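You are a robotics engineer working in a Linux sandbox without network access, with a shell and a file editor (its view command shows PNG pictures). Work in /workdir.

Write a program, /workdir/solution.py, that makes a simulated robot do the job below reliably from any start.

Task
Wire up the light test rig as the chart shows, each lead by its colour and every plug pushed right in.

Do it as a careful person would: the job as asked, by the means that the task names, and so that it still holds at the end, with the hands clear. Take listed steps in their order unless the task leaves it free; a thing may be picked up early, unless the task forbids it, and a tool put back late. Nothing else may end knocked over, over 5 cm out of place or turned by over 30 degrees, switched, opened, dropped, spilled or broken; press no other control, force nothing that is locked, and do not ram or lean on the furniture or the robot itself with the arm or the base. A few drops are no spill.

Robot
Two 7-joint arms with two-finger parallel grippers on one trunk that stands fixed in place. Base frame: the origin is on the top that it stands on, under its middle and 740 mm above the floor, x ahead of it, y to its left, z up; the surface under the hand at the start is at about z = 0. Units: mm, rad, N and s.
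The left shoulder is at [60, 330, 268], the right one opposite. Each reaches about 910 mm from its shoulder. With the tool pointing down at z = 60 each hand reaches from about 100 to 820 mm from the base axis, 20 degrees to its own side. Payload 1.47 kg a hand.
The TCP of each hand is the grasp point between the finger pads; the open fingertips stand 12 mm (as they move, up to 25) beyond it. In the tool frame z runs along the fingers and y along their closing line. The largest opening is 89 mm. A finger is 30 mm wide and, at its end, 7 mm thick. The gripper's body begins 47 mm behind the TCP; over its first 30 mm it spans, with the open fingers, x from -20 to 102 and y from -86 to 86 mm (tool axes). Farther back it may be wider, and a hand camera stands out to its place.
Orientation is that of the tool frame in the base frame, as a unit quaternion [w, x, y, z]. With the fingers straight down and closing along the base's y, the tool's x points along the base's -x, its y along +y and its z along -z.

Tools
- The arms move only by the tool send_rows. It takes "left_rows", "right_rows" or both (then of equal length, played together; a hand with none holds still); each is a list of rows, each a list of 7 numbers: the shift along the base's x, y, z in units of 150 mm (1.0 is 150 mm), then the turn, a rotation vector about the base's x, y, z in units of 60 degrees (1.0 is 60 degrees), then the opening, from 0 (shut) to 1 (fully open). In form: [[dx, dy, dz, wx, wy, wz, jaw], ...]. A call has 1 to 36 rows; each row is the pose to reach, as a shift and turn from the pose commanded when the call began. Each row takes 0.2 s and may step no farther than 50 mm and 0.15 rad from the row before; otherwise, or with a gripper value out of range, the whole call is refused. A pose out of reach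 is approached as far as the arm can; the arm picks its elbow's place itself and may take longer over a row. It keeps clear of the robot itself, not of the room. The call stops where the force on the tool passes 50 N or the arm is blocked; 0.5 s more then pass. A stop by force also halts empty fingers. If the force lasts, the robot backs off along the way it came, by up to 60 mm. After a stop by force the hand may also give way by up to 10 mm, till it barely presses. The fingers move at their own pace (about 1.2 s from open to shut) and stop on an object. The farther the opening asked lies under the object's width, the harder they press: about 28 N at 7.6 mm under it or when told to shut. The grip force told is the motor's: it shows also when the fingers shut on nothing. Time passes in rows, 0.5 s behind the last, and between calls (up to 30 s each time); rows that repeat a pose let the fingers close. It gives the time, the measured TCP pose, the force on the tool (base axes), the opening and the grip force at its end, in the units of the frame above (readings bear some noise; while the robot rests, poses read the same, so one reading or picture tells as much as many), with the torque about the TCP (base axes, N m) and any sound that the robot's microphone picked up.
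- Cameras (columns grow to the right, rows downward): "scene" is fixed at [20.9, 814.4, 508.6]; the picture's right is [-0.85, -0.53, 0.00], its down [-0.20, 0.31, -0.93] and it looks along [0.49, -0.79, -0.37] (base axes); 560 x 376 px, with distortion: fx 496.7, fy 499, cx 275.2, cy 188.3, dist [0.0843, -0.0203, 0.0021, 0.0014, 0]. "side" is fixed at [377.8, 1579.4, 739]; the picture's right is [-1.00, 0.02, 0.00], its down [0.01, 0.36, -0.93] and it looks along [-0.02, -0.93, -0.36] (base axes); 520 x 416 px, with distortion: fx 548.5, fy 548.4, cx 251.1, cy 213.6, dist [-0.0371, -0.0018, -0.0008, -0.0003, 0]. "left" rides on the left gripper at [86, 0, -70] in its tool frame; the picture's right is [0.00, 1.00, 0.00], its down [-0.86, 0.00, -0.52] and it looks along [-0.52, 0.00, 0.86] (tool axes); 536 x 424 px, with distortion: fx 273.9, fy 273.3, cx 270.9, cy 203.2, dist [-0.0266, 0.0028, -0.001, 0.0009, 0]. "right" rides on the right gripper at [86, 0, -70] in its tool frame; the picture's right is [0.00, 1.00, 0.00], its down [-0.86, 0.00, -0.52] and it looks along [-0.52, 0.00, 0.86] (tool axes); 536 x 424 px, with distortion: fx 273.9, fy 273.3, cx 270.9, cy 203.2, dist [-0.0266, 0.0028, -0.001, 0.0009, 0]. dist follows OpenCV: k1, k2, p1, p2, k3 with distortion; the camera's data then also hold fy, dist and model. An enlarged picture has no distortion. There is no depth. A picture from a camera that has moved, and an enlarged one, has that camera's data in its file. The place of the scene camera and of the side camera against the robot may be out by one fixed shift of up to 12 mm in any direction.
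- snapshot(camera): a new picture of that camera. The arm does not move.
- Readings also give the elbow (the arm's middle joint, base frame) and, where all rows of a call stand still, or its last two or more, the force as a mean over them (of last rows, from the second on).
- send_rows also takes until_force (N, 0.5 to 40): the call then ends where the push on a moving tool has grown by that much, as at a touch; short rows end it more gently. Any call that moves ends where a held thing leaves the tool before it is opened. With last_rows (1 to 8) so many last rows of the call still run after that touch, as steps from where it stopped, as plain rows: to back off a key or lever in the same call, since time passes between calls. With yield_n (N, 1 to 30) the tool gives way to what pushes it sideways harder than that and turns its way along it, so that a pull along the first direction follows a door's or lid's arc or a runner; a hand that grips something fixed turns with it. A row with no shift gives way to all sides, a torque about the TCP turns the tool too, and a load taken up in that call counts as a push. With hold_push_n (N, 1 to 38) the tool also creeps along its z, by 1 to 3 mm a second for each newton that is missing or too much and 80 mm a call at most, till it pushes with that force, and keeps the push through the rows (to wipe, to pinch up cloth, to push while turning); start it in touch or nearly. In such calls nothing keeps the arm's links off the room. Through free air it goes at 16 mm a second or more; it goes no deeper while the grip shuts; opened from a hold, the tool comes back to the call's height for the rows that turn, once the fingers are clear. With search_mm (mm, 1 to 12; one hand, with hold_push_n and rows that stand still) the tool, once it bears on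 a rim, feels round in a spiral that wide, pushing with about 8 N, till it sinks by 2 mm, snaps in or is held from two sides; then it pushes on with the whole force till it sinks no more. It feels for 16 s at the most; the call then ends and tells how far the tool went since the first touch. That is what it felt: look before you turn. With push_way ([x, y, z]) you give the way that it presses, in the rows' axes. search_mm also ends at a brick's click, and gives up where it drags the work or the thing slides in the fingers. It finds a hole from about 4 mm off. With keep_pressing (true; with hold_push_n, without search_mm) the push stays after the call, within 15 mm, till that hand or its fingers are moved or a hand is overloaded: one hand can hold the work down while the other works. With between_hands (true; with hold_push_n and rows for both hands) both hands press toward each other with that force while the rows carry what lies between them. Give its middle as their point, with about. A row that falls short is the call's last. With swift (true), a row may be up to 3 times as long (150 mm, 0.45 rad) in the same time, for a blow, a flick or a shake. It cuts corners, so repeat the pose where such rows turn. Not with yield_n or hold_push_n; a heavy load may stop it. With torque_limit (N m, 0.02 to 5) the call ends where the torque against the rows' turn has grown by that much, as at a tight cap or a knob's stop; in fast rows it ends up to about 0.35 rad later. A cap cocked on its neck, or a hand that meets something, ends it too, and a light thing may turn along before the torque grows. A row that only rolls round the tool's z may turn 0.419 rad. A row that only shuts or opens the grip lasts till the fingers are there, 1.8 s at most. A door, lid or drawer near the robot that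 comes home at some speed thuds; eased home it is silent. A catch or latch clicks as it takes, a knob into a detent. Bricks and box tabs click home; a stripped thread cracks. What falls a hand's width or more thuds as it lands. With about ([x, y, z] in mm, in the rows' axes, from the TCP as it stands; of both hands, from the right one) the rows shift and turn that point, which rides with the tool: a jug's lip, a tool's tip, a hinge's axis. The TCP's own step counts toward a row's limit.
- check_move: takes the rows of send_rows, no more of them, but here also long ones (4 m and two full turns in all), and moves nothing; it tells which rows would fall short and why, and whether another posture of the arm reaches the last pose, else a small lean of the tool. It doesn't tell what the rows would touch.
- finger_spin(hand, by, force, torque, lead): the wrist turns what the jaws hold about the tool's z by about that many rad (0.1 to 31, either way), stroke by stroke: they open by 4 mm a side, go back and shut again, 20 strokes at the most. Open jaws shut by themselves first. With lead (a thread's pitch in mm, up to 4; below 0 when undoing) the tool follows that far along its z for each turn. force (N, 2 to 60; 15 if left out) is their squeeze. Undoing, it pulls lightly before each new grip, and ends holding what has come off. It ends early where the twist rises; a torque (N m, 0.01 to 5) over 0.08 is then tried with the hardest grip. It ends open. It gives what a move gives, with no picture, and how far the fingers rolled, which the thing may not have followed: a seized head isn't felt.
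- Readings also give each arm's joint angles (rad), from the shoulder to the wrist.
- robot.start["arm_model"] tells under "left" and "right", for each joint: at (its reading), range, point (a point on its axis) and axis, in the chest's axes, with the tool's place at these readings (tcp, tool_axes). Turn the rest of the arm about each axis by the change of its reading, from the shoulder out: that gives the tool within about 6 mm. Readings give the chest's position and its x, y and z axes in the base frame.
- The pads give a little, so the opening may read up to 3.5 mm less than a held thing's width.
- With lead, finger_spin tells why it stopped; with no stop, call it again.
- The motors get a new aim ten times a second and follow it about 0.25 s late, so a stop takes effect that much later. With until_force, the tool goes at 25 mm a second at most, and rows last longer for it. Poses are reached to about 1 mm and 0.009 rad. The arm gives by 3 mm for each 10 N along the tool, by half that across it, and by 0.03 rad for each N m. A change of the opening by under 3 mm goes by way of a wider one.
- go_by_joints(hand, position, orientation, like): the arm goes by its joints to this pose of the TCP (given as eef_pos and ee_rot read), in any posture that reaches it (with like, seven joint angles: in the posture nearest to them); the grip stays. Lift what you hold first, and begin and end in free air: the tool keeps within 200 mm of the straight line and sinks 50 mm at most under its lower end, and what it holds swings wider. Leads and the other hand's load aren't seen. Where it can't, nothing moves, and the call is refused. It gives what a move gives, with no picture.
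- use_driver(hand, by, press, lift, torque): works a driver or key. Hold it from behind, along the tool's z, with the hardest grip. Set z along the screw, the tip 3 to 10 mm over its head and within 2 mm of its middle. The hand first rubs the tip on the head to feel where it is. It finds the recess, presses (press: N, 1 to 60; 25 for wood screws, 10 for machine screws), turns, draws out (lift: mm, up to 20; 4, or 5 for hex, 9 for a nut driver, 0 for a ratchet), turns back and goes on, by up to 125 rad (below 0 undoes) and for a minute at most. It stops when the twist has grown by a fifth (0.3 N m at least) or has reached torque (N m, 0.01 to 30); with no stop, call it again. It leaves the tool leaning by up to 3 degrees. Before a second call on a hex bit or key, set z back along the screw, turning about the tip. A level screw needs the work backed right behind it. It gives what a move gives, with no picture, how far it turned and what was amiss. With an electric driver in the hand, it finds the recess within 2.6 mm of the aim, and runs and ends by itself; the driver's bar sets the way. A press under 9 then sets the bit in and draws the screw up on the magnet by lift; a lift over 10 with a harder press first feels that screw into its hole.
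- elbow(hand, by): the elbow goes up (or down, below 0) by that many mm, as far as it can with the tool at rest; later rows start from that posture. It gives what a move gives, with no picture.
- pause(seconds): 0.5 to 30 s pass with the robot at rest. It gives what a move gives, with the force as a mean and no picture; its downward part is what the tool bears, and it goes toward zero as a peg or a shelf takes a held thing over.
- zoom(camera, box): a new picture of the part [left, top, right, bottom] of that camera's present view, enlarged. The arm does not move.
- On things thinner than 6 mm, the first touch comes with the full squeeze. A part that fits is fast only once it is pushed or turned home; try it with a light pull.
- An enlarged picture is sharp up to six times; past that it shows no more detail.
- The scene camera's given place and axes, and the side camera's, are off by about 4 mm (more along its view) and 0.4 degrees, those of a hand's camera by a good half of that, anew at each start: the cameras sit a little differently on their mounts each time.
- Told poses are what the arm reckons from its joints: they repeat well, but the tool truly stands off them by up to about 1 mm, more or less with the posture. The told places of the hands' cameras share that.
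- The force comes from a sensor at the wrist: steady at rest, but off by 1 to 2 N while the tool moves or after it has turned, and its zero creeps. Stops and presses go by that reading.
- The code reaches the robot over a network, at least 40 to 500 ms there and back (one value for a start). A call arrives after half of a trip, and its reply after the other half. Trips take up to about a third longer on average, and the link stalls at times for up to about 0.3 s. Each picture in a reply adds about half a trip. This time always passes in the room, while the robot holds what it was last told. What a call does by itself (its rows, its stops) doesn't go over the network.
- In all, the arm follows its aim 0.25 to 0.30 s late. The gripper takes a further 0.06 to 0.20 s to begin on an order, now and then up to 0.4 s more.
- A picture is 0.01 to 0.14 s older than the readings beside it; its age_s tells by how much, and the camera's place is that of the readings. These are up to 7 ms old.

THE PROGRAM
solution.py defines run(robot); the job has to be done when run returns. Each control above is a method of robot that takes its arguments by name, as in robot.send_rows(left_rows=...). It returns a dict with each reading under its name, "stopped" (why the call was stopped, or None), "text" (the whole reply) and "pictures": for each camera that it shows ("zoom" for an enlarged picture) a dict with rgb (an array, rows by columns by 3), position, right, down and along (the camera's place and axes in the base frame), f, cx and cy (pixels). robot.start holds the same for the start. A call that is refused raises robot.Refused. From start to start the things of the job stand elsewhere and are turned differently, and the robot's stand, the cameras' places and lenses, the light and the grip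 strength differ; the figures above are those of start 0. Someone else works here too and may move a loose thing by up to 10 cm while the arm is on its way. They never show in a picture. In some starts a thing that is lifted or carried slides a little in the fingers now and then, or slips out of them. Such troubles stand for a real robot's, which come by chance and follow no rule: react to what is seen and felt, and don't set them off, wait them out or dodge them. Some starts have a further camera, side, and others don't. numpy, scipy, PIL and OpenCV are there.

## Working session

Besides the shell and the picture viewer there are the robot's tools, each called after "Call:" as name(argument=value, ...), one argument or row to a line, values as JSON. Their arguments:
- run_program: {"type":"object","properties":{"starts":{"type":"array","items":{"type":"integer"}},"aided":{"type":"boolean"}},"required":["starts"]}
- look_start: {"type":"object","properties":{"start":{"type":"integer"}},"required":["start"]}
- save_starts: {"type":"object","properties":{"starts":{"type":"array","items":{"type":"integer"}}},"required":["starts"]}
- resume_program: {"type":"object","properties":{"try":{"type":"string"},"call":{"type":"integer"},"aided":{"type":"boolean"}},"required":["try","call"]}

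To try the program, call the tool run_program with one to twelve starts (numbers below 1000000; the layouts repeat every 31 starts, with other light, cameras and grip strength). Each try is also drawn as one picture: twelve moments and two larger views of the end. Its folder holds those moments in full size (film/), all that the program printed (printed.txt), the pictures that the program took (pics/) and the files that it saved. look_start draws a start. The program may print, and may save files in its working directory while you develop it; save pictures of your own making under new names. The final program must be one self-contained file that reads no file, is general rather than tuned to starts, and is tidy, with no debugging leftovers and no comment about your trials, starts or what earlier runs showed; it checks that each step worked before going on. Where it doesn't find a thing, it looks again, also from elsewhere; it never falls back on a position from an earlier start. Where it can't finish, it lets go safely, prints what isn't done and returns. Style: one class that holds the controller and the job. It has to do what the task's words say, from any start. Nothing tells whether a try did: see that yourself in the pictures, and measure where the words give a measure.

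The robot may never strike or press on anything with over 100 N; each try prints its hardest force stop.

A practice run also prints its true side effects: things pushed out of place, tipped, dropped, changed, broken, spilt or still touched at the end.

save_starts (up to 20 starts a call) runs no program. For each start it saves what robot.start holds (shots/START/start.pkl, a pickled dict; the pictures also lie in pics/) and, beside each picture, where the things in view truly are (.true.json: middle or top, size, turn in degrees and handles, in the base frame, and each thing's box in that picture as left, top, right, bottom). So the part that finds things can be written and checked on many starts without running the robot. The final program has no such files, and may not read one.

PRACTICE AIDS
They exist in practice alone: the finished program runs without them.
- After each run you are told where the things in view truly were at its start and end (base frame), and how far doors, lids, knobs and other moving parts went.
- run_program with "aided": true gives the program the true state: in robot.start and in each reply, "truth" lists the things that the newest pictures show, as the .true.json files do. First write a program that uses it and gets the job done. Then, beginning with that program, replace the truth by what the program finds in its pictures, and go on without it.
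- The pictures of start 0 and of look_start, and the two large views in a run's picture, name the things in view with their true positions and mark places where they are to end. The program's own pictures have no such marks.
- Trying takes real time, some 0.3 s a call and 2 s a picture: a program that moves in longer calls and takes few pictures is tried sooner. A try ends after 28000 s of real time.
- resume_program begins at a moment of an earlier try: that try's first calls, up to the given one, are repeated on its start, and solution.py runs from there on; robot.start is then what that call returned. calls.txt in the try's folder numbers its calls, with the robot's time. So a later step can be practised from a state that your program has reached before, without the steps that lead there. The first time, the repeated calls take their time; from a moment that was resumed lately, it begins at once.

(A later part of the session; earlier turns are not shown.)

View /workdir/tmp/a.png

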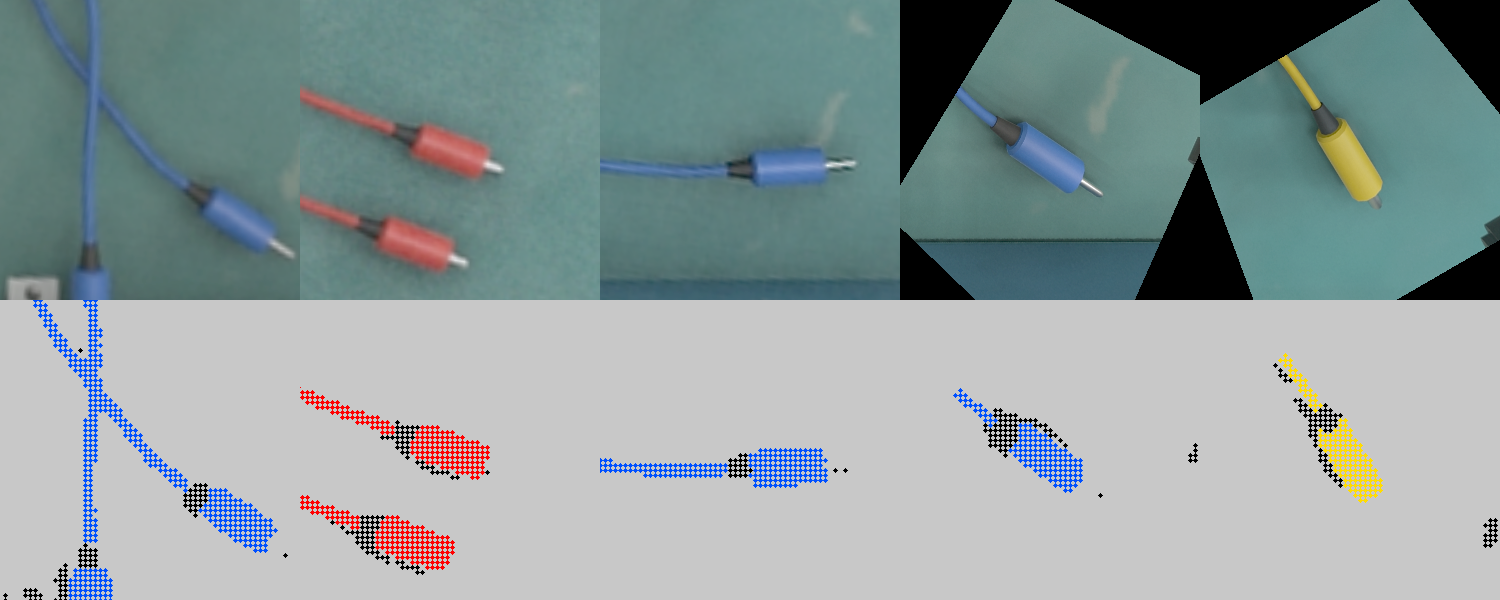

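```bash
cd /workdir && ls && wc -l dev/*.py && cat dev/p1.py
```

```text
dev
dev_010
dev_013
pics
runs
shots
solution.py
start0
tmp
   72 dev/base.py
   10 dev/ed.py
   36 dev/fake.py
   61 dev/hooks.py
   22 dev/lint.py
   30 dev/load.py
   15 dev/m.py
  409 dev/p1.py
  117 dev/p2.py
  231 dev/p3.py
  440 dev/p4.py
   36 dev/replay.py
   22 dev/sum.py
 1501 total
"""Wire up the light test rig as its chart shows.

The hands look down on the bench to find the row of instruments, read the chart and locate the
sockets. Each plug is then pinched by its barrel, lined up by the hand's camera and pushed in
until it snaps and sits flush. A plug that cannot be pinched where it lies is first laid in the clear.

A pose is [x, y, z, yaw, tilt, roll] (mm, degrees) of the grip point between the fingertips. Yaw is
where a held plug points, tilt swings the fingers toward its pin, roll turns the hand about its axis.
"""
import itertools
import re
from types import SimpleNamespace as Item

import cv2
import numpy as np
from scipy import ndimage, signal
from scipy.sparse.csgraph import dijkstra
from scipy.spatial import cKDTree
from scipy.spatial.transform import Rotation

HANDS = ("left", "right")
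MOST_STEPS = 60
AHEAD, LEFT, UP = np.eye(3)
DOWN = np.diag([-1.0, 1.0, -1.0])

# Joint angles of a raised arm: overlooking the bench, and ready to come down with the elbow on top or to either side.
PARK = np.array([0.12, -0.07, 0.0, 0.93, 0.15, 2.58, -2.76])
READY = np.array([[0.0, -0.1, 0.0, 1.1, 0.0, 2.14, 0.0], [-0.9, -0.25, 0.9, 1.1, 0.0, 2.14, 0.0],
                  [0.9, -0.25, -0.9, 1.1, 0.0, 2.14, 0.0]])
FLANGE, REACH, RAISED = 266.0, 715.0, 480.0

# The gripper and how it holds a plug; the edges are those of an open fingertip, in the tool frame.
FULL_OPEN, PINCH_OPEN = 88.8, 25.0
GRIP_DEPTH, TIP_BEYOND_GRIP, BARREL_BEYOND_GRIP = 19.5, 5.5, 7.0
TILT, HOVER, PUSH_FORCES = 6.0, 100.0, (18.0, 21.0, 24.0)
ROLLS, SOCKET_ROLLS = (0, 5, -5, 10, -10, 15, -15), (0, -12, 12, -24, 24)
LAYING_GRIPS, LAYING_TURNS = (BARREL_BEYOND_GRIP, -6.0, -16.0), (0, 45, -45, 90, -90)
FINGERTIP_EDGES = (((11.3, 44.7, 11.6), (-11.0, 44.7, 11.6)), ((15.3, 45.9, 10.3), (15.3, 50.5, 10.3)),
                   ((-14.4, 44.7, 7.0), (-14.4, 44.7, -20.0)), ((16.5, 51.1, 7.0), (16.5, 51.1, -2.0)))

# The rig and its plugs; depths count from the instruments' fronts.
BOX_HEIGHT = 104.0
SPHERE_SOCKET, SPHERE_DEPTH, SPHERE_HEIGHT, SPHERE_RADIUS = 6, 143.0, 255.0, 130.0
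CHART_DEPTH, CHART_LEAN = 140.0, 20.0
DOTS_DEPTH, DOTS_HEIGHT, DOTS_FROM_FIRST_SOCKET, DOT_RADIUS = 203.0, 283.0, 93.0, 7.5
TRAY_BEYOND_FIRST_SOCKET, LOOP_REACH = 62.0, 200.0
SOCKETS, SOCKET_HEIGHT, RING_RADII = 10, 42.0, (6.25, 9.08)
BARREL_RADIUS, BARREL_HALF, CHAMFER, CABLE_RADIUS = 6.9, 14.0, 1.2, 2.0
RIMS = ((14.0, 6.9), (14.0, 6.9), (-12.8, 6.9), (-14.0, 5.8), (-14.0, 4.2))
PLUG_SPACING = (26.0, 10.0)
PIN_LENGTH = {"red": 9.5, "yellow": 9.5, "blue": 14.0, "black": 14.0}

# Colours as (log red/green, log blue/green).
COLOURS = tuple(PIN_LENGTH)
TINTS = {"bench": (-0.45, -0.06), "red": (1.0, -0.07), "yellow": (0.22, -1.15), "blue": (-0.48, 0.55),
         "black": (-0.03, 0.0)}
THIN_TINTS = {"red": (0.45, -0.07), "yellow": (0.05, -0.6)}


class WiringJob:
    """The arms' controller, the vision and the job itself."""

    class Setback(Exception):
        """A step did not work out; the job looks again and carries on from what it sees."""

    def __init__(self, robot):
        self.robot = robot
        self.state = robot.start
        self.aim = {hand: self.tool(hand) for hand in HANDS}
        self.opening = {hand: FULL_OPEN for hand in HANDS}
        self.arms = {hand: self.arm_model(robot.start, hand) for hand in HANDS}
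        self.face = None
        self.sockets, self.wiring, self.tried = [], [], []
        self.trail = {hand: [] for hand in HANDS}
        self.lens_shift = {hand: np.zeros(3) for hand in HANDS}
        self.cameras = {}
        self.heard, self.rounds = [], dict.fromkeys(COLOURS, 0)
        self.bumps = self.idle = 0

    # ------------------------------------------------------------------ poses and kinematics

    @staticmethod
    def heading(yaw):
        return np.array([np.cos(np.radians(yaw)), np.sin(np.radians(yaw)), 0.0])

    @staticmethod
    def yaw_of(way):
        return np.degrees(np.arctan2(way[1], way[0]))

    def offsets(self, points, origin, yaw):
        """How far points lie from an origin along a yaw and across it."""
        return (points - origin) @ np.array([self.heading(yaw), self.heading(yaw + 90)]).T

    @staticmethod
    def wrap(angle):
        return (angle + 180.0) % 360.0 - 180.0

    @staticmethod
    def shifted(pose, shift):
        return np.r_[pose[:3] + shift, pose[3:]]

    @staticmethod
    def turned(pose, turn):
        return pose + [0, 0, 0, turn, 0, 0]

    def drawn_back(self, pose, distance):
        return self.shifted(pose, -distance * self.frame(pose)[1][:, 2])

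    @staticmethod
    def frame(pose):
        """The TCP and the tool's axes at a pose."""
        axes = Rotation.from_euler("ZXY", [pose[3], pose[5], -pose[4]], degrees=True).as_matrix() @ DOWN
        return pose[:3] - GRIP_DEPTH * axes[:, 2], axes

    @staticmethod
    def pose_of(tcp, axes):
        yaw, roll, pitch = Rotation.from_matrix(axes @ DOWN).as_euler("ZXY", degrees=True)
        return np.r_[tcp + GRIP_DEPTH * axes[:, 2], yaw, -pitch, roll]

    def tool(self, hand):
        """The measured TCP and tool axes."""
        axes = Rotation.from_quat(np.roll(self.state[hand + "_ee_rot"], -1)).as_matrix()
        return np.array(self.state[hand + "_eef_pos"], float), axes

    def pose(self, hand):
        return self.pose_of(*self.tool(hand))

    def joints(self, hand):
        return np.array(self.state[hand + "_joint angles"], float)

    @staticmethod
    def arm_model(start, hand):
        model, chest = start["arm_model"][hand], np.array(start["chest position"])
        axis = np.array(model["axis"], float)
        return Item(at=np.array(model["at"]), limits=np.array(model["range"]).T,
                    point=np.array(model["point"]) + chest, axis=axis / np.linalg.norm(axis, axis=1)[:, None],
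                    tcp=np.array(model["tcp"]) + chest, tool_axes=np.array(model["tool_axes"]).T)

    def forward(self, hand, joints):
        """The TCP, the tool's axes, and a point and the axis of each joint."""
        arm = self.arms[hand]
        turn, shift = np.eye(3), np.zeros(3)
        points, axes = np.empty((7, 3)), np.empty((7, 3))
        for k, spin in enumerate(arm.axis * (joints - arm.at)[:, None]):
            points[k], axes[k] = turn @ arm.point[k] + shift, turn @ arm.axis[k]
            turn = turn @ cv2.Rodrigues(spin)[0]
            shift = points[k] - turn @ arm.point[k]
        return turn @ arm.tcp + shift, turn @ arm.tool_axes, points, axes

    def inverse(self, hand, joints, pose):
        """The joints that reach a nearby pose with the least motion, as the arm does; None if none do."""
        goal, goal_axes = self.frame(pose)
        low, high = self.arms[hand].limits
        for _ in range(8):
            tcp, tool_axes, points, axes = self.forward(hand, joints)
            error = np.r_[(goal - tcp) / 1000, cv2.Rodrigues(goal_axes @ tool_axes.T)[0].ravel()]
            if np.abs(error).max() < 1e-3:
                return joints
            jacobian = np.vstack([np.cross(axes, tcp - points).T / 1000, axes.T])
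            step = jacobian.T @ np.linalg.solve(jacobian @ jacobian.T + 1e-4 * np.eye(6), error)
            joints = np.clip(joints + step, low, high)
        return None

    # ------------------------------------------------------------------ keeping clear of the room

    @staticmethod
    def hand_balls(tcp, axes, opening):
        """Balls (x, y, z, radius) that cover the hand above its fingertips."""
        half = [(x, opening / 2 + 9.5, z, 3) for x in (-12.5, 12.5) for z in (11, -15)]
        half += [(0, 43 + 0.43 * opening, -42 - 0.2 * opening, 10), (-12, 38, -59, 13), (12, 38, -59, 13),
                 (0, 18, -84, 36), (0, 12, -125, 38), (0, 0, -175, 42), (0, 42, -162, 12),
                 (-52, 15, -86, 5), (-52, 15, -114, 5), (93, 0, -82, 22), (0, 0, -240, 54)]
        balls = np.vstack([half, np.multiply(half, [1, -1, 1, 1])])
        return np.c_[tcp + balls[:, :3] @ axes.T, balls[:, 3]]

    def balls(self, hand, joints, opening):
        """Balls in the base frame that cover the hand and the wrist, and those that cover the arm."""
        tcp, tool_axes, points, axes = self.forward(hand, joints)
        elbow, wrist = points[3], points[5]
        back, outer = axes[4] * np.sign(axes[4] @ (elbow - wrist)), axes * np.sign(points[0][1])
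        near = [(wrist, 50), (wrist + 46 * outer[5], 47), (wrist + 65 * back + 50 * outer[5], 47)]
        arm = [(wrist + 125 * back + 20 * outer[5], 50), (wrist + 195 * back, 52), (points[2], 58), (elbow, 56),
               (elbow + 65 * outer[3], 56), (elbow - 90 * back + 55 * outer[3], 56), (elbow - 150 * back, 54)]
        near, arm = (np.array([[*centre, radius + 6 * self.bumps] for centre, radius in part]) for part in (near, arm))
        return np.vstack([self.hand_balls(tcp, tool_axes, opening), near]), arm

    def depth(self, points):
        """How far points lie behind the instruments' front faces."""
        return (points - self.face.point) @ self.face.inward

    def room_gap(self, balls):
        """The least gap between the balls and the mast, the instruments, the chart and the wall."""
        centres, (x, y, z, radius) = balls[:, :3], balls.T

        def outside(*sides):
            return np.linalg.norm(np.maximum(sides, 0), axis=0) + np.minimum(np.max(sides, axis=0), 0)

        gaps = [outside(np.hypot(x, y) - 54, z - 65), outside(abs(x) - 82, abs(y) - 26, z - 130),
                outside(x - 35 + 0.2 * z, abs(y) - 25)]
        if self.face is not None:
            depth, along = self.depth(centres), centres @ self.face.along
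            beside = along - (self.sockets[SPHERE_SOCKET].point @ self.face.along if self.sockets else along)
            gaps += [outside(-depth, z - BOX_HEIGHT), CHART_DEPTH + 0.3 * (z - BOX_HEIGHT) - depth, along - self.face.wall,
                     np.linalg.norm([depth - SPHERE_DEPTH, beside, z - SPHERE_HEIGHT], axis=0) - SPHERE_RADIUS]
        return np.min(np.min(gaps, axis=0) - radius)

    def fits(self, pose, opening):
        """Whether there is room for a hand at this pose."""
        return self.room_gap(self.hand_balls(*self.frame(pose), opening)) > 3

    def gap(self, hand, joints, opening, other):
        """The least gap between this arm and the room, the arms' columns and the other arm's balls."""
        near, arm = self.balls(hand, joints, opening)
        both = np.vstack([near, arm])
        columns = np.array([self.arms[h].point[0][:2] for h in HANDS])
        to_columns = np.linalg.norm(near[:, None, :2] - columns, axis=2).min(axis=1)
        to_columns = np.hypot(to_columns, np.maximum(near[:, 2] - 280, 0)) - 62 - near[:, 3]
        to_other = np.linalg.norm(both[:, None, :3] - other[:, :3], axis=2) - both[:, 3:] - other[:, 3]
        return min(self.room_gap(both), to_columns.min(), to_other.min())

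    def other_balls(self, hand):
        other = HANDS[1 - HANDS.index(hand)]
        return np.vstack([*self.balls(other, self.joints(other), self.opening[other]), [*self.arms[other].point[0], 82]])

    @staticmethod
    def steps(start, waypoints, pace=44.0):
        """Poses one row apart along straight legs; the steps shorten near the table."""
        poses = [np.asarray(start, float)]
        for goal in waypoints:
            begin, leg = poses[-1], goal - poses[-1]
            shares = np.linspace(0, 1, 41)
            stride = np.minimum(pace, 12 + 0.35 * np.maximum(begin[2] + shares[1:] * leg[2], 0))
            rate = np.maximum(np.linalg.norm(leg[:3]) / stride, (np.linalg.norm(leg[3:]) + 0.4 * abs(leg[4])) / 8.0)
            rows = np.r_[0, np.cumsum(rate + 1e-6) / 40]
            marks = np.linspace(0, rows[-1], int(np.ceil(rows[-1])) + 1)[1:]
            poses += [begin + share * leg for share in np.interp(marks, rows, shares)]
        return poses[1:]

    def rehearse(self, hand, start, joints, waypoints, opening, caution):
        """Play a path through the arm's model, with wider margins for more caution.
        Gives its cost and end, or None if it is not safe."""
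        other, (low, high) = self.other_balls(hand), self.arms[hand].limits
        gaps, cost = [self.gap(hand, joints, opening, other)], 0.0
        least_room = min(0.02 + 0.08 * caution, np.minimum(joints - low, high - joints).min() - 0.01)
        for pose in self.steps(start, waypoints):
            reached = self.inverse(hand, joints, pose)
            if reached is None:
                return None
            room, swing = np.minimum(reached - low, high - reached).min(), np.abs(reached - joints).max()
            gaps.append(self.gap(hand, reached, opening, other))
            if room < least_room or swing > 0.8 - 0.3 * caution or gaps[-1] < min(1.5 + 1.5 * caution, gaps[0] - 1):
                return None
            cost += 1 + 10 * max(swing - 0.25, 0) + 10 * max(0.2 - room, 0) + 0.2 * max(20 - gaps[-1], 0)
            joints = reached
        if min(gaps) < min(7 + 7 * caution, gaps[0] - 2, gaps[-1] - 2):
            return None
        return Item(ready=None, start=start, waypoints=list(waypoints), end=waypoints[-1], joints=joints, cost=cost)

    def detours(self, hand, begin, end):
        """Sets of waypoints between two poses, the plainest first. A long, low way arches over the leads."""
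        middle = (begin + end) / 2
        outward = (middle[:3] - self.arms[hand].point[0]) * [1, 1, 0]
        if middle[2] > 140 or np.linalg.norm(end[:3] - begin[:3]) < 160:
            yield []
        middle[2] = max(middle[2], 140)
        for shift in (-30 * AHEAD, 70 * outward / np.linalg.norm(outward), -90 * AHEAD):
            yield [self.shifted(middle, shift)]
        yield [self.shifted(pose, [-70, 0, 20]) for pose in (begin, end)]

    def route(self, hand, goals, opening, after=None, lead_in=(), allowed=None, direct=False):
        """A safe path through lead_in and on through goals, or None if there is none. It begins where the hand is,
        or where the route `after` ends."""
        start, joints = (self.pose(hand), self.joints(hand)) if after is None else (after.end, after.joints)
        shoulder = self.arms[hand].point[0]
        if not all(self.fits(goal, opening) and np.linalg.norm(self.drawn_back(goal, FLANGE)[:3] - shoulder) < REACH
                   for goal in goals):
            return None
        begin = lead_in[-1] if len(lead_in) else start
        turn = self.wrap(goals[0][3] - begin[3])
        for turn in [turn] if abs(turn) < 145 else [turn, turn - np.copysign(360, turn)]:
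            ahead = [self.turned(goal, begin[3] + turn - goals[0][3]) for goal in goals]
            for via in [[]] if direct else self.detours(hand, begin, ahead[0]):
                waypoints = [*lead_in, *via, *ahead]
                if allowed is None or all(allowed(pose) for pose in self.steps(start, waypoints)):
                    path = self.rehearse(hand, start, joints, waypoints, opening, caution=after is not None)
                    if path is not None:
                        return path
        return None

    def ready_postures(self, hand, pose):
        """Raised postures in line with a pose, from which the arm can come down to it."""
        arm = self.arms[hand]
        way, sense = self.drawn_back(pose, FLANGE)[:3] - arm.point[0], arm.axis[0][2]
        bearing = np.arctan2(way[1], way[0])
        roll = np.radians(self.wrap(180 - sense * (pose[3] - np.degrees(bearing))))
        for posture, roll in itertools.product(READY, [roll] if abs(roll) < 2.6 else np.copysign(2.6, [roll, -roll])):
            joints = posture + [sense * bearing, 0, 0, 0, 0, 0, roll]
            yield Item(joints=joints, end=self.pose_of(*self.forward(hand, joints)[:2]))

    def can_swing(self, hand, start, end):
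        """Whether there is room to turn the joints evenly from one posture to another."""
        other = self.other_balls(hand)
        postures = np.linspace(start, end, int(np.abs(end - start).max() / 0.15) + 2)
        gaps = [self.gap(hand, joints, FULL_OPEN, other) for joints in postures]
        return min(gaps) > min(15, gaps[0] - 2)

    def descents(self, hand, goals, opening):
        """The ways for a raised arm to swing to a ready posture and come down through goals."""
        for ready in self.ready_postures(hand, goals[0]):
            path = self.route(hand, goals, opening, ready)
            if path and self.can_swing(hand, self.joints(hand), ready.joints):
                path.ready = ready.joints
                yield path

    # ------------------------------------------------------------------ moving

    def rows_to(self, hand, poses):
        tcp, axes = self.aim[hand]
        return [np.r_[(goal - tcp) / 150, Rotation.from_matrix(goal_axes @ axes.T).as_rotvec(degrees=True) / 60,
                      self.opening[hand] / FULL_OPEN].tolist() for goal, goal_axes in map(self.frame, poses)]

    def send(self, hand, poses, **options):
        """Play poses as rows and keep track of the commanded pose. Gives why it stopped, or None."""
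        for first in range(0, len(poses), 36):
            part = poses[first:first + 36]
            self.state = self.robot.send_rows(**{hand + "_rows": self.rows_to(hand, part)}, **options)
            self.aim[hand] = self.frame(part[-1])
            self.heard += re.findall("snap|pop", self.state["text"].partition("heard:")[2].partition("\n")[0])
            self.bumps += "blocked" in (self.state["stopped"] or "")
            short = np.linalg.norm(self.tool(hand)[0] - self.aim[hand][0]) > 8
            if self.state["stopped"] or short or "hold_push_n" in options:
                self.aim[hand] = self.tool(hand)
                return self.state["stopped"] or ("the arm fell short" if short else None)
        return None

    def move(self, hand, start, waypoints, pace, **options):
        """Go through waypoints whose yaw counts on from that of start, a pose near the present one."""
        aim = self.pose_of(*self.aim[hand])
        aim[3] = start[3] + self.wrap(aim[3] - start[3])
        poses = self.steps(aim, waypoints, pace)
        stop = self.send(hand, poses, **options)
        misses = [np.linalg.norm(pose[:3] - self.pose(hand)[:3]) for pose in poses]
        self.trail[hand] += [aim, *poses[:np.argmin(misses) if stop else -1]]
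        return stop

    def nudge(self, hand, pose, pace=20.0, **options):
        """A short straight move."""
        return self.move(hand, pose, [pose], pace, **options)

    def follow(self, hand, path, pace=44.0, legs=None):
        """Follow a path, or so many of its legs."""
        if path is None:
            raise self.Setback(f"no safe way for the {hand} arm")
        if path.ready is not None:
            self.swing(hand, path.ready)
        stop = self.move(hand, path.start, path.waypoints[:legs], pace)
        if stop:
            raise self.Setback(stop)

    def approach(self, hand, goals, opening):
        """A way for an empty hand through goals: straight across if it is low and can, else after going up."""
        here = Item(end=self.pose(hand), joints=self.joints(hand))
        path = here.end[2] < RAISED and self.route(hand, goals, opening, here)
        if path:
            return path
        self.park(hand)
        return next(self.descents(hand, goals, opening), None)

    def go(self, hand, pose):
        self.follow(hand, self.approach(hand, [pose], self.opening[hand]))

    def set_opening(self, hand, opening):
        self.opening[hand] = opening
        self.send(hand, [self.pose_of(*self.aim[hand])])

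    def swing(self, hand, joints):
        """Go to a posture by the joints, in free air."""
        tcp, axes = self.forward(hand, joints)[:2]
        if np.abs(joints - self.joints(hand)).max() < 0.2 and np.linalg.norm(tcp - self.tool(hand)[0]) < 5:
            return
        if not self.can_swing(hand, self.joints(hand), joints):
            raise self.Setback(f"no room to swing the {hand} arm")
        self.state = self.robot.go_by_joints(hand=hand, position=tcp.tolist(), like=joints.tolist(),
                                             orientation=np.roll(Rotation.from_matrix(axes).as_quat(), 1).tolist())
        self.aim[hand], self.trail[hand] = self.tool(hand) if self.state["stopped"] else (tcp, axes), []
        if self.state["stopped"]:
            raise self.Setback(self.state["stopped"])

    def retrace(self, hand):
        """Take an empty hand back up the way that it came down, keeping above the leads."""
        poses = np.array([self.pose(hand), *self.trail[hand][::-1]])
        poses[:, 2], poses[:, 3] = np.maximum(poses[:, 2], 70), np.unwrap(poses[:, 3], period=360)
        self.follow(hand, Item(ready=None, start=poses[0], waypoints=poses))

    def park(self, hand):
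        """Take an empty hand up to where it overlooks the bench."""
        pose, opening = self.pose(hand), self.opening[hand]
        if pose[2] < RAISED:
            lifts = [[self.drawn_back(pose, 50)], [self.shifted(pose, 50 * UP)]] if pose[2] < 70 else [[]]
            exits = [ready.end for ready in self.ready_postures(hand, pose)]
            exits += [self.shifted(pose, shift) for shift in ((-80, 0, 120), (0, 0, 120), (80, 0, 120))]
            paths = (self.route(hand, [end], opening, lead_in=lift) for lift in lifts for end in exits)
            path = next((path for path in paths if path and self.can_swing(hand, path.joints, PARK)), None)
            if path:
                self.follow(hand, path)
            else:
                self.retrace(hand)
        self.swing(hand, PARK)
```

```bash
cd /workdir && cat dev/p2.py dev/p3.py
```

```text
    # ------------------------------------------------------------------ pictures

    @staticmethod
    def project(view, points):
        x, y, z = np.moveaxis((points - view.position) @ view.axes, -1, 0)
        x, y = x / np.maximum(z, 1), y / np.maximum(z, 1)
        k1, k2, p1, p2, k3 = view.dist
        r2 = x * x + y * y
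        gain = 1 + r2 * (k1 + r2 * (k2 + r2 * k3)) + 2 * p1 * y + 2 * p2 * x
        return np.stack([x * gain + p2 * r2, y * gain + p1 * r2], axis=-1) * view.focal + view.centre

    @staticmethod
    def sample(image, pixels):
        """The image's values at a grid of pixels; NaN outside it."""
        return cv2.remap(image, pixels.astype(np.float32), None, cv2.INTER_LINEAR, borderValue=(np.nan,) * 3)

    def view_of(self, hand, picture):
        """A hand camera's picture as log intensities, with the camera's corrected place."""
        dist = picture.get("dist")
        return Item(image=np.log(picture["rgb"].astype(np.float32) + 4),
                    position=picture["position"] + self.tool(hand)[1] @ self.lens_shift[hand],
                    axes=np.array([picture[name] for name in ("right", "down", "along")]).T,
                    focal=np.array([picture["f"], picture.get("fy") or picture["f"]]),
                    centre=np.array([picture["cx"], picture["cy"]]), dist=np.zeros(5) if dist is None else dist)

    def snapshot(self, hand):
        return self.view_of(hand, self.robot.snapshot(camera=hand)["pictures"][hand])

    def look(self, hand, points, margin=0.0):
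        """An enlarged picture of the points and what lies within margin of them."""
        camera, (tcp, axes) = self.cameras[hand], self.tool(hand)
        spokes = margin * np.vstack([camera.axes.T[:2], -camera.axes.T[:2]])
        pixels = self.project(camera, (((np.atleast_2d(points) - tcp) @ axes)[:, None] + spokes).reshape(-1, 3))
        size = np.array(camera.image.shape[1::-1])
        low, high = np.clip(pixels.min(axis=0), 0, size), np.clip(pixels.max(axis=0), 0, size)
        half = size * np.clip(np.max((high - low) / size), 1 / 6, 1) / 2
        middle = np.clip((low + high) / 2, half, size - half)
        reply = self.robot.zoom(camera=hand, box=np.rint(np.r_[middle - half, middle + half]).astype(int).tolist())
        return self.view_of(hand, reply["pictures"]["zoom"])

    def trace(self, view, lines):
        """The middle and the normal of each piece of these polylines, in a picture."""
        begins = self.project(view, np.vstack([line[:-1] for line in lines]))
        run = self.project(view, np.vstack([line[1:] for line in lines])) - begins
        return begins + run / 2, run[:, ::-1] * [1, -1] / (np.linalg.norm(run, axis=1, keepdims=True) + 1e-9)

    def fit(self, view, image, model, spread, knee):
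        """Vary a model's parameters about zero until the lines that it draws lie on edges in the image.
        Gives them and the share of the lines that was found; an edge whose slope is knee counts half."""
        trials = np.random.default_rng(0).normal(size=(500, len(spread)))
        trials[0] = 0
        results = []
        for best in trials[:14]:
            for scale in 0.6 * 0.45 ** np.arange(5):
                pixels, normals = self.trace(view, model(best * spread))
                slopes = np.array([((self.trace(view, model((best + step) * spread))[0] - pixels) * normals).sum(1)
                                   for step in scale * np.eye(len(spread))])
                sway = np.linalg.norm(slopes, axis=0).max()
                offsets = np.arange(-int(3 * sway) - 6, int(3 * sway) + 7)
                profiles = np.atleast_3d(self.sample(image, pixels[:, None] + offsets[:, None] * normals[:, None]))
                edges = np.linalg.norm(ndimage.gaussian_filter1d(profiles, 1.2, axis=1, order=1), axis=2)
                edges = ndimage.gaussian_filter1d(np.nan_to_num(edges / (edges + knee)), 0.6 + sway / 10)
                places = np.stack(np.broadcast_arrays(trials @ slopes - offsets[0], np.arange(len(pixels))), -1)
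                tried = best + scale * trials
                scores = np.nan_to_num(self.sample(edges, places)).mean(axis=1) * np.exp(-0.01 * (tried ** 2).sum(1))
                best = tried[scores.argmax()]
            results.append((best * spread, scores.max()))
        return max(results, key=lambda result: result[1])

    @staticmethod
    def shading(view):
        """A picture's intensities on a scale that keeps the grain of its dark parts small."""
        return np.log(cv2.GaussianBlur(np.exp(view.image), (0, 0), 0.8) + 15)

    @staticmethod
    def circles(image, radii):
        """How well edges follow circles of these radii (pixels) about each pixel, up to 1."""
        smooth = ndimage.gaussian_filter(image, (1.0, 1.0, 0))
        edges = np.nan_to_num(((np.gradient(smooth, axis=1) + 1j * np.gradient(smooth, axis=0)) ** 2).sum(axis=2))
        span = np.arange(-int(max(radii)) - 3, int(max(radii)) + 4)
        offset = span + 1j * span[:, None]
        weight = sum(np.exp(-(abs(offset) - radius) ** 2 / 2) for radius in radii)
        kernel = weight / weight.sum() * np.exp(-2j * np.angle(offset))
        return signal.fftconvolve(edges / (abs(edges) + 0.03 ** 2), kernel, mode="same").real

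    @staticmethod
    def peaks(score, size, least):
        """The row and column of each local maximum over least, the best first."""
        found = np.argwhere((score == ndimage.maximum_filter(score, size)) & (score > least))
        return [tuple(place) for place in found[np.argsort(-score[tuple(found.T)])]]

    @staticmethod
    def arc(centre, first, second, radius, begin=0.0, end=360.0):
        angles = np.radians(np.linspace(begin, end, int(abs(end - begin) / 10) + 1))[:, None]
        return centre + radius * (np.cos(angles) * first + np.sin(angles) * second)

    def calibrate(self, hand):
        """Find how far the camera sits from its told place, from where it shows the open fingertips."""
        lines = [np.linspace(begin, end, 9) * [1, side, 1] for side in (1, -1) for begin, end in FINGERTIP_EDGES]
        shifts, self.lens_shift[hand] = [], np.zeros(3)
        for nod in (0.7, 0.35, 1.0, 0.0):
            self.swing(hand, PARK - [0, 0, 0, 0, 0, nod, 0])
            camera, (tcp, axes) = self.snapshot(hand), self.tool(hand)
            camera.position, camera.axes = (camera.position - tcp) @ axes, axes.T @ camera.axes
            brightness = camera.image.max(axis=2)
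            pads = self.sample(brightness, self.project(camera, np.array([[[0, 45, -8], [0, -45, -8]]]))).max()
            shift, found = self.fit(camera, np.clip(brightness - pads, 0, 0.9),
                                    lambda shift: [line - shift for line in lines], [2.5, 2.5, 2.5], 0.05)
            self.note("lens", hand, nod, shift, found)
            shifts += [shift] if found > 0.55 else []
            if len(shifts) == 2:
                break
        self.lens_shift[hand] = np.mean(shifts or [np.zeros(3)], axis=0)
        camera.position += self.lens_shift[hand]
        self.cameras[hand] = camera
        self.park(hand)

    @staticmethod
    def at_height(view, point, height):
        """Where the line of sight through a point is at a given height."""
        return point + (view.position - point) * (height - point[2]) / (view.position[2] - point[2])

    @staticmethod
    def grid(origin, down, rows, across, columns):
        return origin + rows[:, None, None] * down + columns[:, None] * across

    def flatten(self, view, grid):
        return self.sample(view.image, self.project(view, grid))

    @staticmethod
    def tint_gap(image, tint):
        return np.linalg.norm(image[..., [0, 2]] - image[..., 1:2] - np.float32(tint), axis=-1)

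    def balanced(self, image):
        """The image scaled so that the bench has its usual tint and a green level of zero."""
        bench = image[self.tint_gap(image, TINTS["bench"]) < 0.25]
        if len(bench) < 100:
            raise self.Setback("the bench is not in view")
        return image - np.median(bench, axis=0) + np.float32([TINTS["bench"][0], 0, TINTS["bench"][1]])

    def likeness(self, image):
        """For each colour, how much each pixel of a balanced map of the bench (1 mm a pixel) has it, 0 to 1."""
        def vote(tint):
            return np.exp(-self.tint_gap(image, tint).astype(float) ** 2 / 0.06)

        votes = {name: vote(tint) + vote(THIN_TINTS.get(name, tint)) for name, tint in TINTS.items()}
        total = sum(votes.values())
        shares = {name: np.nan_to_num(votes[name] / total).astype(np.float32) for name in COLOURS}
        level = ndimage.gaussian_filter(np.nan_to_num(image.max(axis=2)), 0.7)
        neutral = shares.pop("black") * np.clip(1 - 4 * level, 0, 1)
        dark = np.clip(3 * (ndimage.grey_closing(np.minimum(level, 0.1), 25) - level) - 0.7, 0, 1)
        coloured = sum(shares.values())
        shares["black"] = np.maximum(neutral * (1 - ndimage.maximum_filter(coloured, 9)), dark * (1 - coloured))
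        return shares

    # ------------------------------------------------------------------ finding the rig

    def find_face(self):
        """The line along which the bench ends at the instruments' fronts, and the wall that ends it on the right."""
        ground = self.grid(np.zeros(3), AHEAD, np.arange(200.0, 620, 2), LEFT, np.arange(-760.0, 460, 2))
        ends, seen = [], []
        for hand in HANDS:
            tint_gap = self.tint_gap(self.balanced(self.flatten(self.snapshot(hand), ground)), TINTS["bench"])
            bench = ndimage.grey_closing(~(tint_gap > 0.16), (15, 1))
            ends.append(ground[1:][bench[:-1] & ~bench[1:]])
            seen.append(ground[ndimage.binary_opening(tint_gap < 0.2, iterations=4)])
        ends, yaws, ranges = np.vstack(ends), np.arange(-15, 15.1, 0.25), np.arange(250.0, 600.0)
        votes = [np.histogram(ends @ self.heading(yaw), ranges)[0] for yaw in yaws]
        row, column = self.peaks(ndimage.gaussian_filter(np.array(votes, float), (1, 2)), 3, -1)[0]
        inward, along = self.heading(yaws[row]), self.heading(yaws[row] + 90)
        self.face = Item(point=ranges[column] * inward, inward=inward, along=along, yaw=yaws[row],
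                         wall=np.min(np.vstack(seen) @ along) + 8)
        self.note("face", self.face.point, self.face.yaw, self.face.wall)

    def facing(self, distance, along, height, tilt):
        """A pose that looks at the rig from a distance in front of it."""
        point = self.face.point - distance * self.face.inward + along * self.face.along + height * UP
        return np.r_[point, self.face.yaw, tilt, 0]

    def find_rings(self, view):
        """The centre and the clearness of each socket's ring in a picture of the instruments' fronts."""
        panel = self.grid(self.face.point, UP, SOCKET_HEIGHT + np.arange(-24, 24, 0.5),
                          self.face.along, view.position @ self.face.along + np.arange(-330, 330, 0.5))
        score = self.circles(self.flatten(view, panel), 2 * np.array(RING_RADII))
        return [Item(point=self.at_height(view, panel[place], SOCKET_HEIGHT), yaw=self.face.yaw, score=score[place])
                for place in self.peaks(score, 81, 0.45)]

    def distinct(self, finds, spacing):
        """The best of each group of finds that lie within a spacing, along and across their yaw."""
        kept = []
        for find in sorted(finds, key=lambda find: -find.score):
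            if all(np.any(abs(self.offsets(find.point, other.point, other.yaw)) > spacing) for other in kept):
                kept.append(find)
        return kept

    def find_sockets(self):
        """The sockets, from left to right."""
        rings = []
        for along in (160, -190, 60, -90, 220, -240):
            self.go("left", self.facing(100, along, 230, 8))
            rings = self.distinct(rings + self.find_rings(self.snapshot("left")), 30)
            if len(rings) >= SOCKETS:
                self.sockets = sorted(rings[:SOCKETS], key=lambda ring: -ring.point @ self.face.along)
                self.face.point += np.median([self.depth(ring.point) for ring in self.sockets]) * self.face.inward
                self.note("sockets", *[(ring.point, ring.score) for ring in self.sockets], len(rings))
                return
        raise self.Setback("not all sockets were found")

    def read_dots(self, view, middle):
        """The colour of each of the chart's dots, from left to right; None for a socket that stays free."""
        slope = np.cos(np.radians(CHART_LEAN)) * UP + np.sin(np.radians(CHART_LEAN)) * self.face.inward
        image = self.flatten(view, self.grid(middle, slope, np.arange(-45, 45), -self.face.along, np.arange(-220, 220)))
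        dots = self.peaks(self.circles(image, [DOT_RADIUS]), 21, 0.5)
        dots = sorted([dot for dot in dots if abs(dot[0] - dots[0][0]) < 8], key=lambda dot: dot[1])
        ink = ndimage.uniform_filter(np.nan_to_num(image - np.nanmedian(image, axis=(0, 1))), (5, 5, 1))
        return [min(COLOURS, key=lambda name: self.tint_gap(ink[dot], TINTS[name])) if ink[dot].min() < -0.4 else None
                for dot in dots]

    def read_chart(self):
        """Give each socket the colour of the lead that the chart draws to it."""
        along = self.sockets[0].point @ self.face.along - DOTS_FROM_FIRST_SOCKET
        middle = self.facing(-DOTS_DEPTH, along, DOTS_HEIGHT, 0)[:3]
        for aside, height in ((0, 400), (60, 430), (30, 370)):
            self.go("left", self.facing(min(120, self.face.point[0] - 300), min(along, 160) - aside, height, 45))
            colours = self.read_dots(self.look("left", middle + np.outer([-210, 210], self.face.along)), middle)
            self.note("chart", colours)
            if len(colours) == SOCKETS and all(colours.count(colour) == 2 for colour in COLOURS):
                self.wiring = [Item(point=socket.point, number=number + 1, colour=colour, seated=False)
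                               for number, (socket, colour) in enumerate(zip(self.sockets, colours)) if colour]
                return
        raise self.Setback("the chart could not be read")

    # ------------------------------------------------------------------ finding the leads

    def on_open_bench(self, points):
        """Whether points lie on the part of the bench that the leads may use."""
        along, (x, y) = points @ self.face.along, np.moveaxis(points, -1, 0)[:2]
        tray = self.sockets[0].point @ self.face.along + TRAY_BEYOND_FIRST_SOCKET
        return ((self.depth(points) < -3) & (along < tray) & (along > self.face.wall)
                & (np.hypot(x - 10, y) > 85) & (np.hypot(x - 55, abs(y) - 330) > 75))

    def match_plug(self, own, dark, place):
        """The score, place (row, column) and yaw of the plug that best explains the colour around a place."""
        def mean(image, lengths, widths):
            spots = centres[:, None, None] + turns[:, None] * np.add.outer(lengths, 1j * np.array(widths)).ravel()
            values = self.sample(image, np.stack([spots.imag, spots.real], -1).reshape(len(centres), -1, 2))
            return np.nan_to_num(values).reshape(spots.shape).mean(axis=2)

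        shifts, turns = np.arange(-7.5, 8, 1.5), np.exp(1j * np.radians(np.arange(0, 360, 5)))
        centres = np.add.outer(place[0] + shifts, 1j * (place[1] + shifts)).ravel()
        length = np.linspace(-12, 12, 7)
        barrel = (np.min([mean(own, length, (width,)) for width in (-4.5, 0, 4.5)], axis=0)
                  - 0.25 * mean(own, (-18, 18), (-6.5, 6.5)) - 0.5 * mean(own, length, (-10, 10)))
        tail = (mean(dark, (-17, -19, -21), (-2, 0, 2)) - mean(dark, (17, 19, 21), (-2, 0, 2))
                + mean(own, (-28, -31, -34), (-1.5, 0, 1.5)) - mean(own, (28, 31, 34), (-1.5, 0, 1.5)))
        scores = barrel + 0.2 * tail
        centre, turn = np.unravel_index(scores.argmax(), scores.shape)
        return scores.max(), np.array([centres[centre].real, centres[centre].imag]), np.angle(turns[turn], deg=True)

    def find_leads(self, view, corner, size):
        """The loose plugs on a patch of the bench, and for each colour the points that its lead covers."""
        ground = self.grid(np.r_[corner[:2], BARREL_RADIUS], AHEAD, np.arange(size[0]), LEFT, np.arange(size[1]))
        shares, usable = self.likeness(self.balanced(self.flatten(view, ground))), self.on_open_bench(ground)
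        plugs = []
        for colour in COLOURS:
            for place in 9 * np.argwhere((ndimage.gaussian_filter(shares[colour], 4) * usable)[::9, ::9] > 0.45):
                score, spot, yaw = self.match_plug(shares[colour], shares["black"], place)
                point = ground[0, 0] + np.r_[spot, 0]
                front = self.at_height(view, point, SOCKET_HEIGHT) + BARREL_HALF * self.face.inward
                seated = any(socket.seated and np.linalg.norm(front - socket.point) < 14 for socket in self.wiring)
                if score > 0.55 and abs(spot - place).max() < 7 and self.depth(point) < -6 and not seated:
                    plugs.append(Item(colour=colour, point=point, yaw=yaw, score=score))
        covered = {colour: ground[::2, ::2][((shares[colour] > 0.5) & usable)[::2, ::2]] for colour in COLOURS}
        return Item(plugs=self.distinct(plugs, PLUG_SPACING), covered=covered)

    def survey_bench(self, turn):
        """What the raised hands see of the leads, each on its own side, with the arms turned inward by an angle."""
        halves = []
        for hand, side in zip(HANDS, (1, -1)):
            self.swing(hand, PARK + [turn, 0, 0, 0, 0, 0, turn / 2])
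            corner = np.array([50.0, min(-50 * side, 560 * side), 0])
            size = np.array([self.face.point[0] - 30, 610, 0])
            view = self.look(hand, corner + size * [[0, 0, 0], [0, 1, 0], [1, 0, 0], [1, 1, 0]])
            halves.append(self.find_leads(view, corner, size))
            self.park(hand)
        covered = {colour: np.vstack([half.covered[colour][side * half.covered[colour][:, 1] > 0]
                                      for half, side in zip(halves, (1, -1))]) for colour in COLOURS}
        plugs = self.distinct(halves[0].plugs + halves[1].plugs, PLUG_SPACING)
        self.note("bench", *[(plug.colour, plug.point[:2], plug.yaw, plug.score) for plug in plugs])
        return Item(plugs=plugs, covered=covered)

    # ------------------------------------------------------------------ close looks

    def outline(self, view, centre, axis):
        """The outline that a plug's barrel shows to a camera."""
        sight = view.position - centre
        side = np.cross(axis, sight) / np.linalg.norm(np.cross(axis, sight))
        top = np.cross(side, axis) * np.copysign(1, -sight @ axis)
        front, rear = (self.arc(centre + end * axis, np.sign(end) * top, side, BARREL_RADIUS, -90, 90)
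                       for end in (BARREL_HALF, CHAMFER - BARREL_HALF))
        return [front, rear, np.linspace(front[0], rear[0], 15), np.linspace(front[-1], rear[-1], 15)]

    def rims(self, centre, axis, side):
        """The upper part of each rim of a plug, as seen from behind."""
        top = np.cross(axis, side)
        return [self.arc(centre + along * axis, top, side, radius, -60, 60)
                for along, radius in RIMS]

    def refine_plug(self, view, plug):
        """A lying plug's place and yaw from its outline."""
        def model(change):
            return self.outline(view, plug.point + change[:3], self.heading(plug.yaw + change[3]))

        tints = cv2.GaussianBlur(view.image[..., [0, 2]] - view.image[..., 1:2], (0, 0), 1.0)
        knee = 0.12 * np.linalg.norm(np.subtract(TINTS[plug.colour], TINTS["bench"]))
        change, found = self.fit(view, tints, model, [1.5, 1.5, 1.0, 4.0], knee)
        self.note("refine", plug.colour, plug.point, plug.yaw, plug.score, change, found)
        point = self.at_height(view, plug.point + change[:3], BARREL_RADIUS)
        return Item(colour=plug.colour, point=point, yaw=plug.yaw + change[3], score=plug.score)

    def see_hold(self, hand, hold):
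        """How the plug now lies in the fingers, given how it lay before."""
        point, axes = self.pose(hand)[:3], self.tool(hand)[1]
        centre = point + axes @ hold.offset
        view = self.look(hand, centre, 22)
        sight = (centre - view.position) / np.linalg.norm(centre - view.position)
        ways = np.array([np.cross(sight, axes[:, 1]), axes[:, 1], sight])

        def model(change):
            return self.rims(centre + change[:3] @ ways, axes @ self.pin_way(hold.tilt + change[3]), axes[:, 1])

        change, found = self.fit(view, self.shading(view), model, [2.0, 0.6, 1.0, 5.0], 0.04)
        self.note("hold", hold.offset, change, found)
        return Item(offset=(centre + change[:3] @ ways - point) @ axes, tilt=hold.tilt + change[3], found=found)

    def see_socket(self, hand, socket):
        """A socket's centre as this hand's camera has it from close by."""
        view = self.look(hand, socket.point, 20)
        sight = (socket.point - view.position) / np.linalg.norm(socket.point - view.position)
        ways = np.array([self.face.along, UP, sight])

        def model(change):
            return [self.arc(socket.point + change @ ways, UP, self.face.along, radius) for radius in RING_RADII]

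        change, found = self.fit(view, self.shading(view), model, [2.5, 2.5, 2.5], 0.04)
        self.note("socket", socket.number, socket.point, socket.point + change @ ways, found)
        return self.at_height(view, socket.point + change @ ways, SOCKET_HEIGHT), found
```

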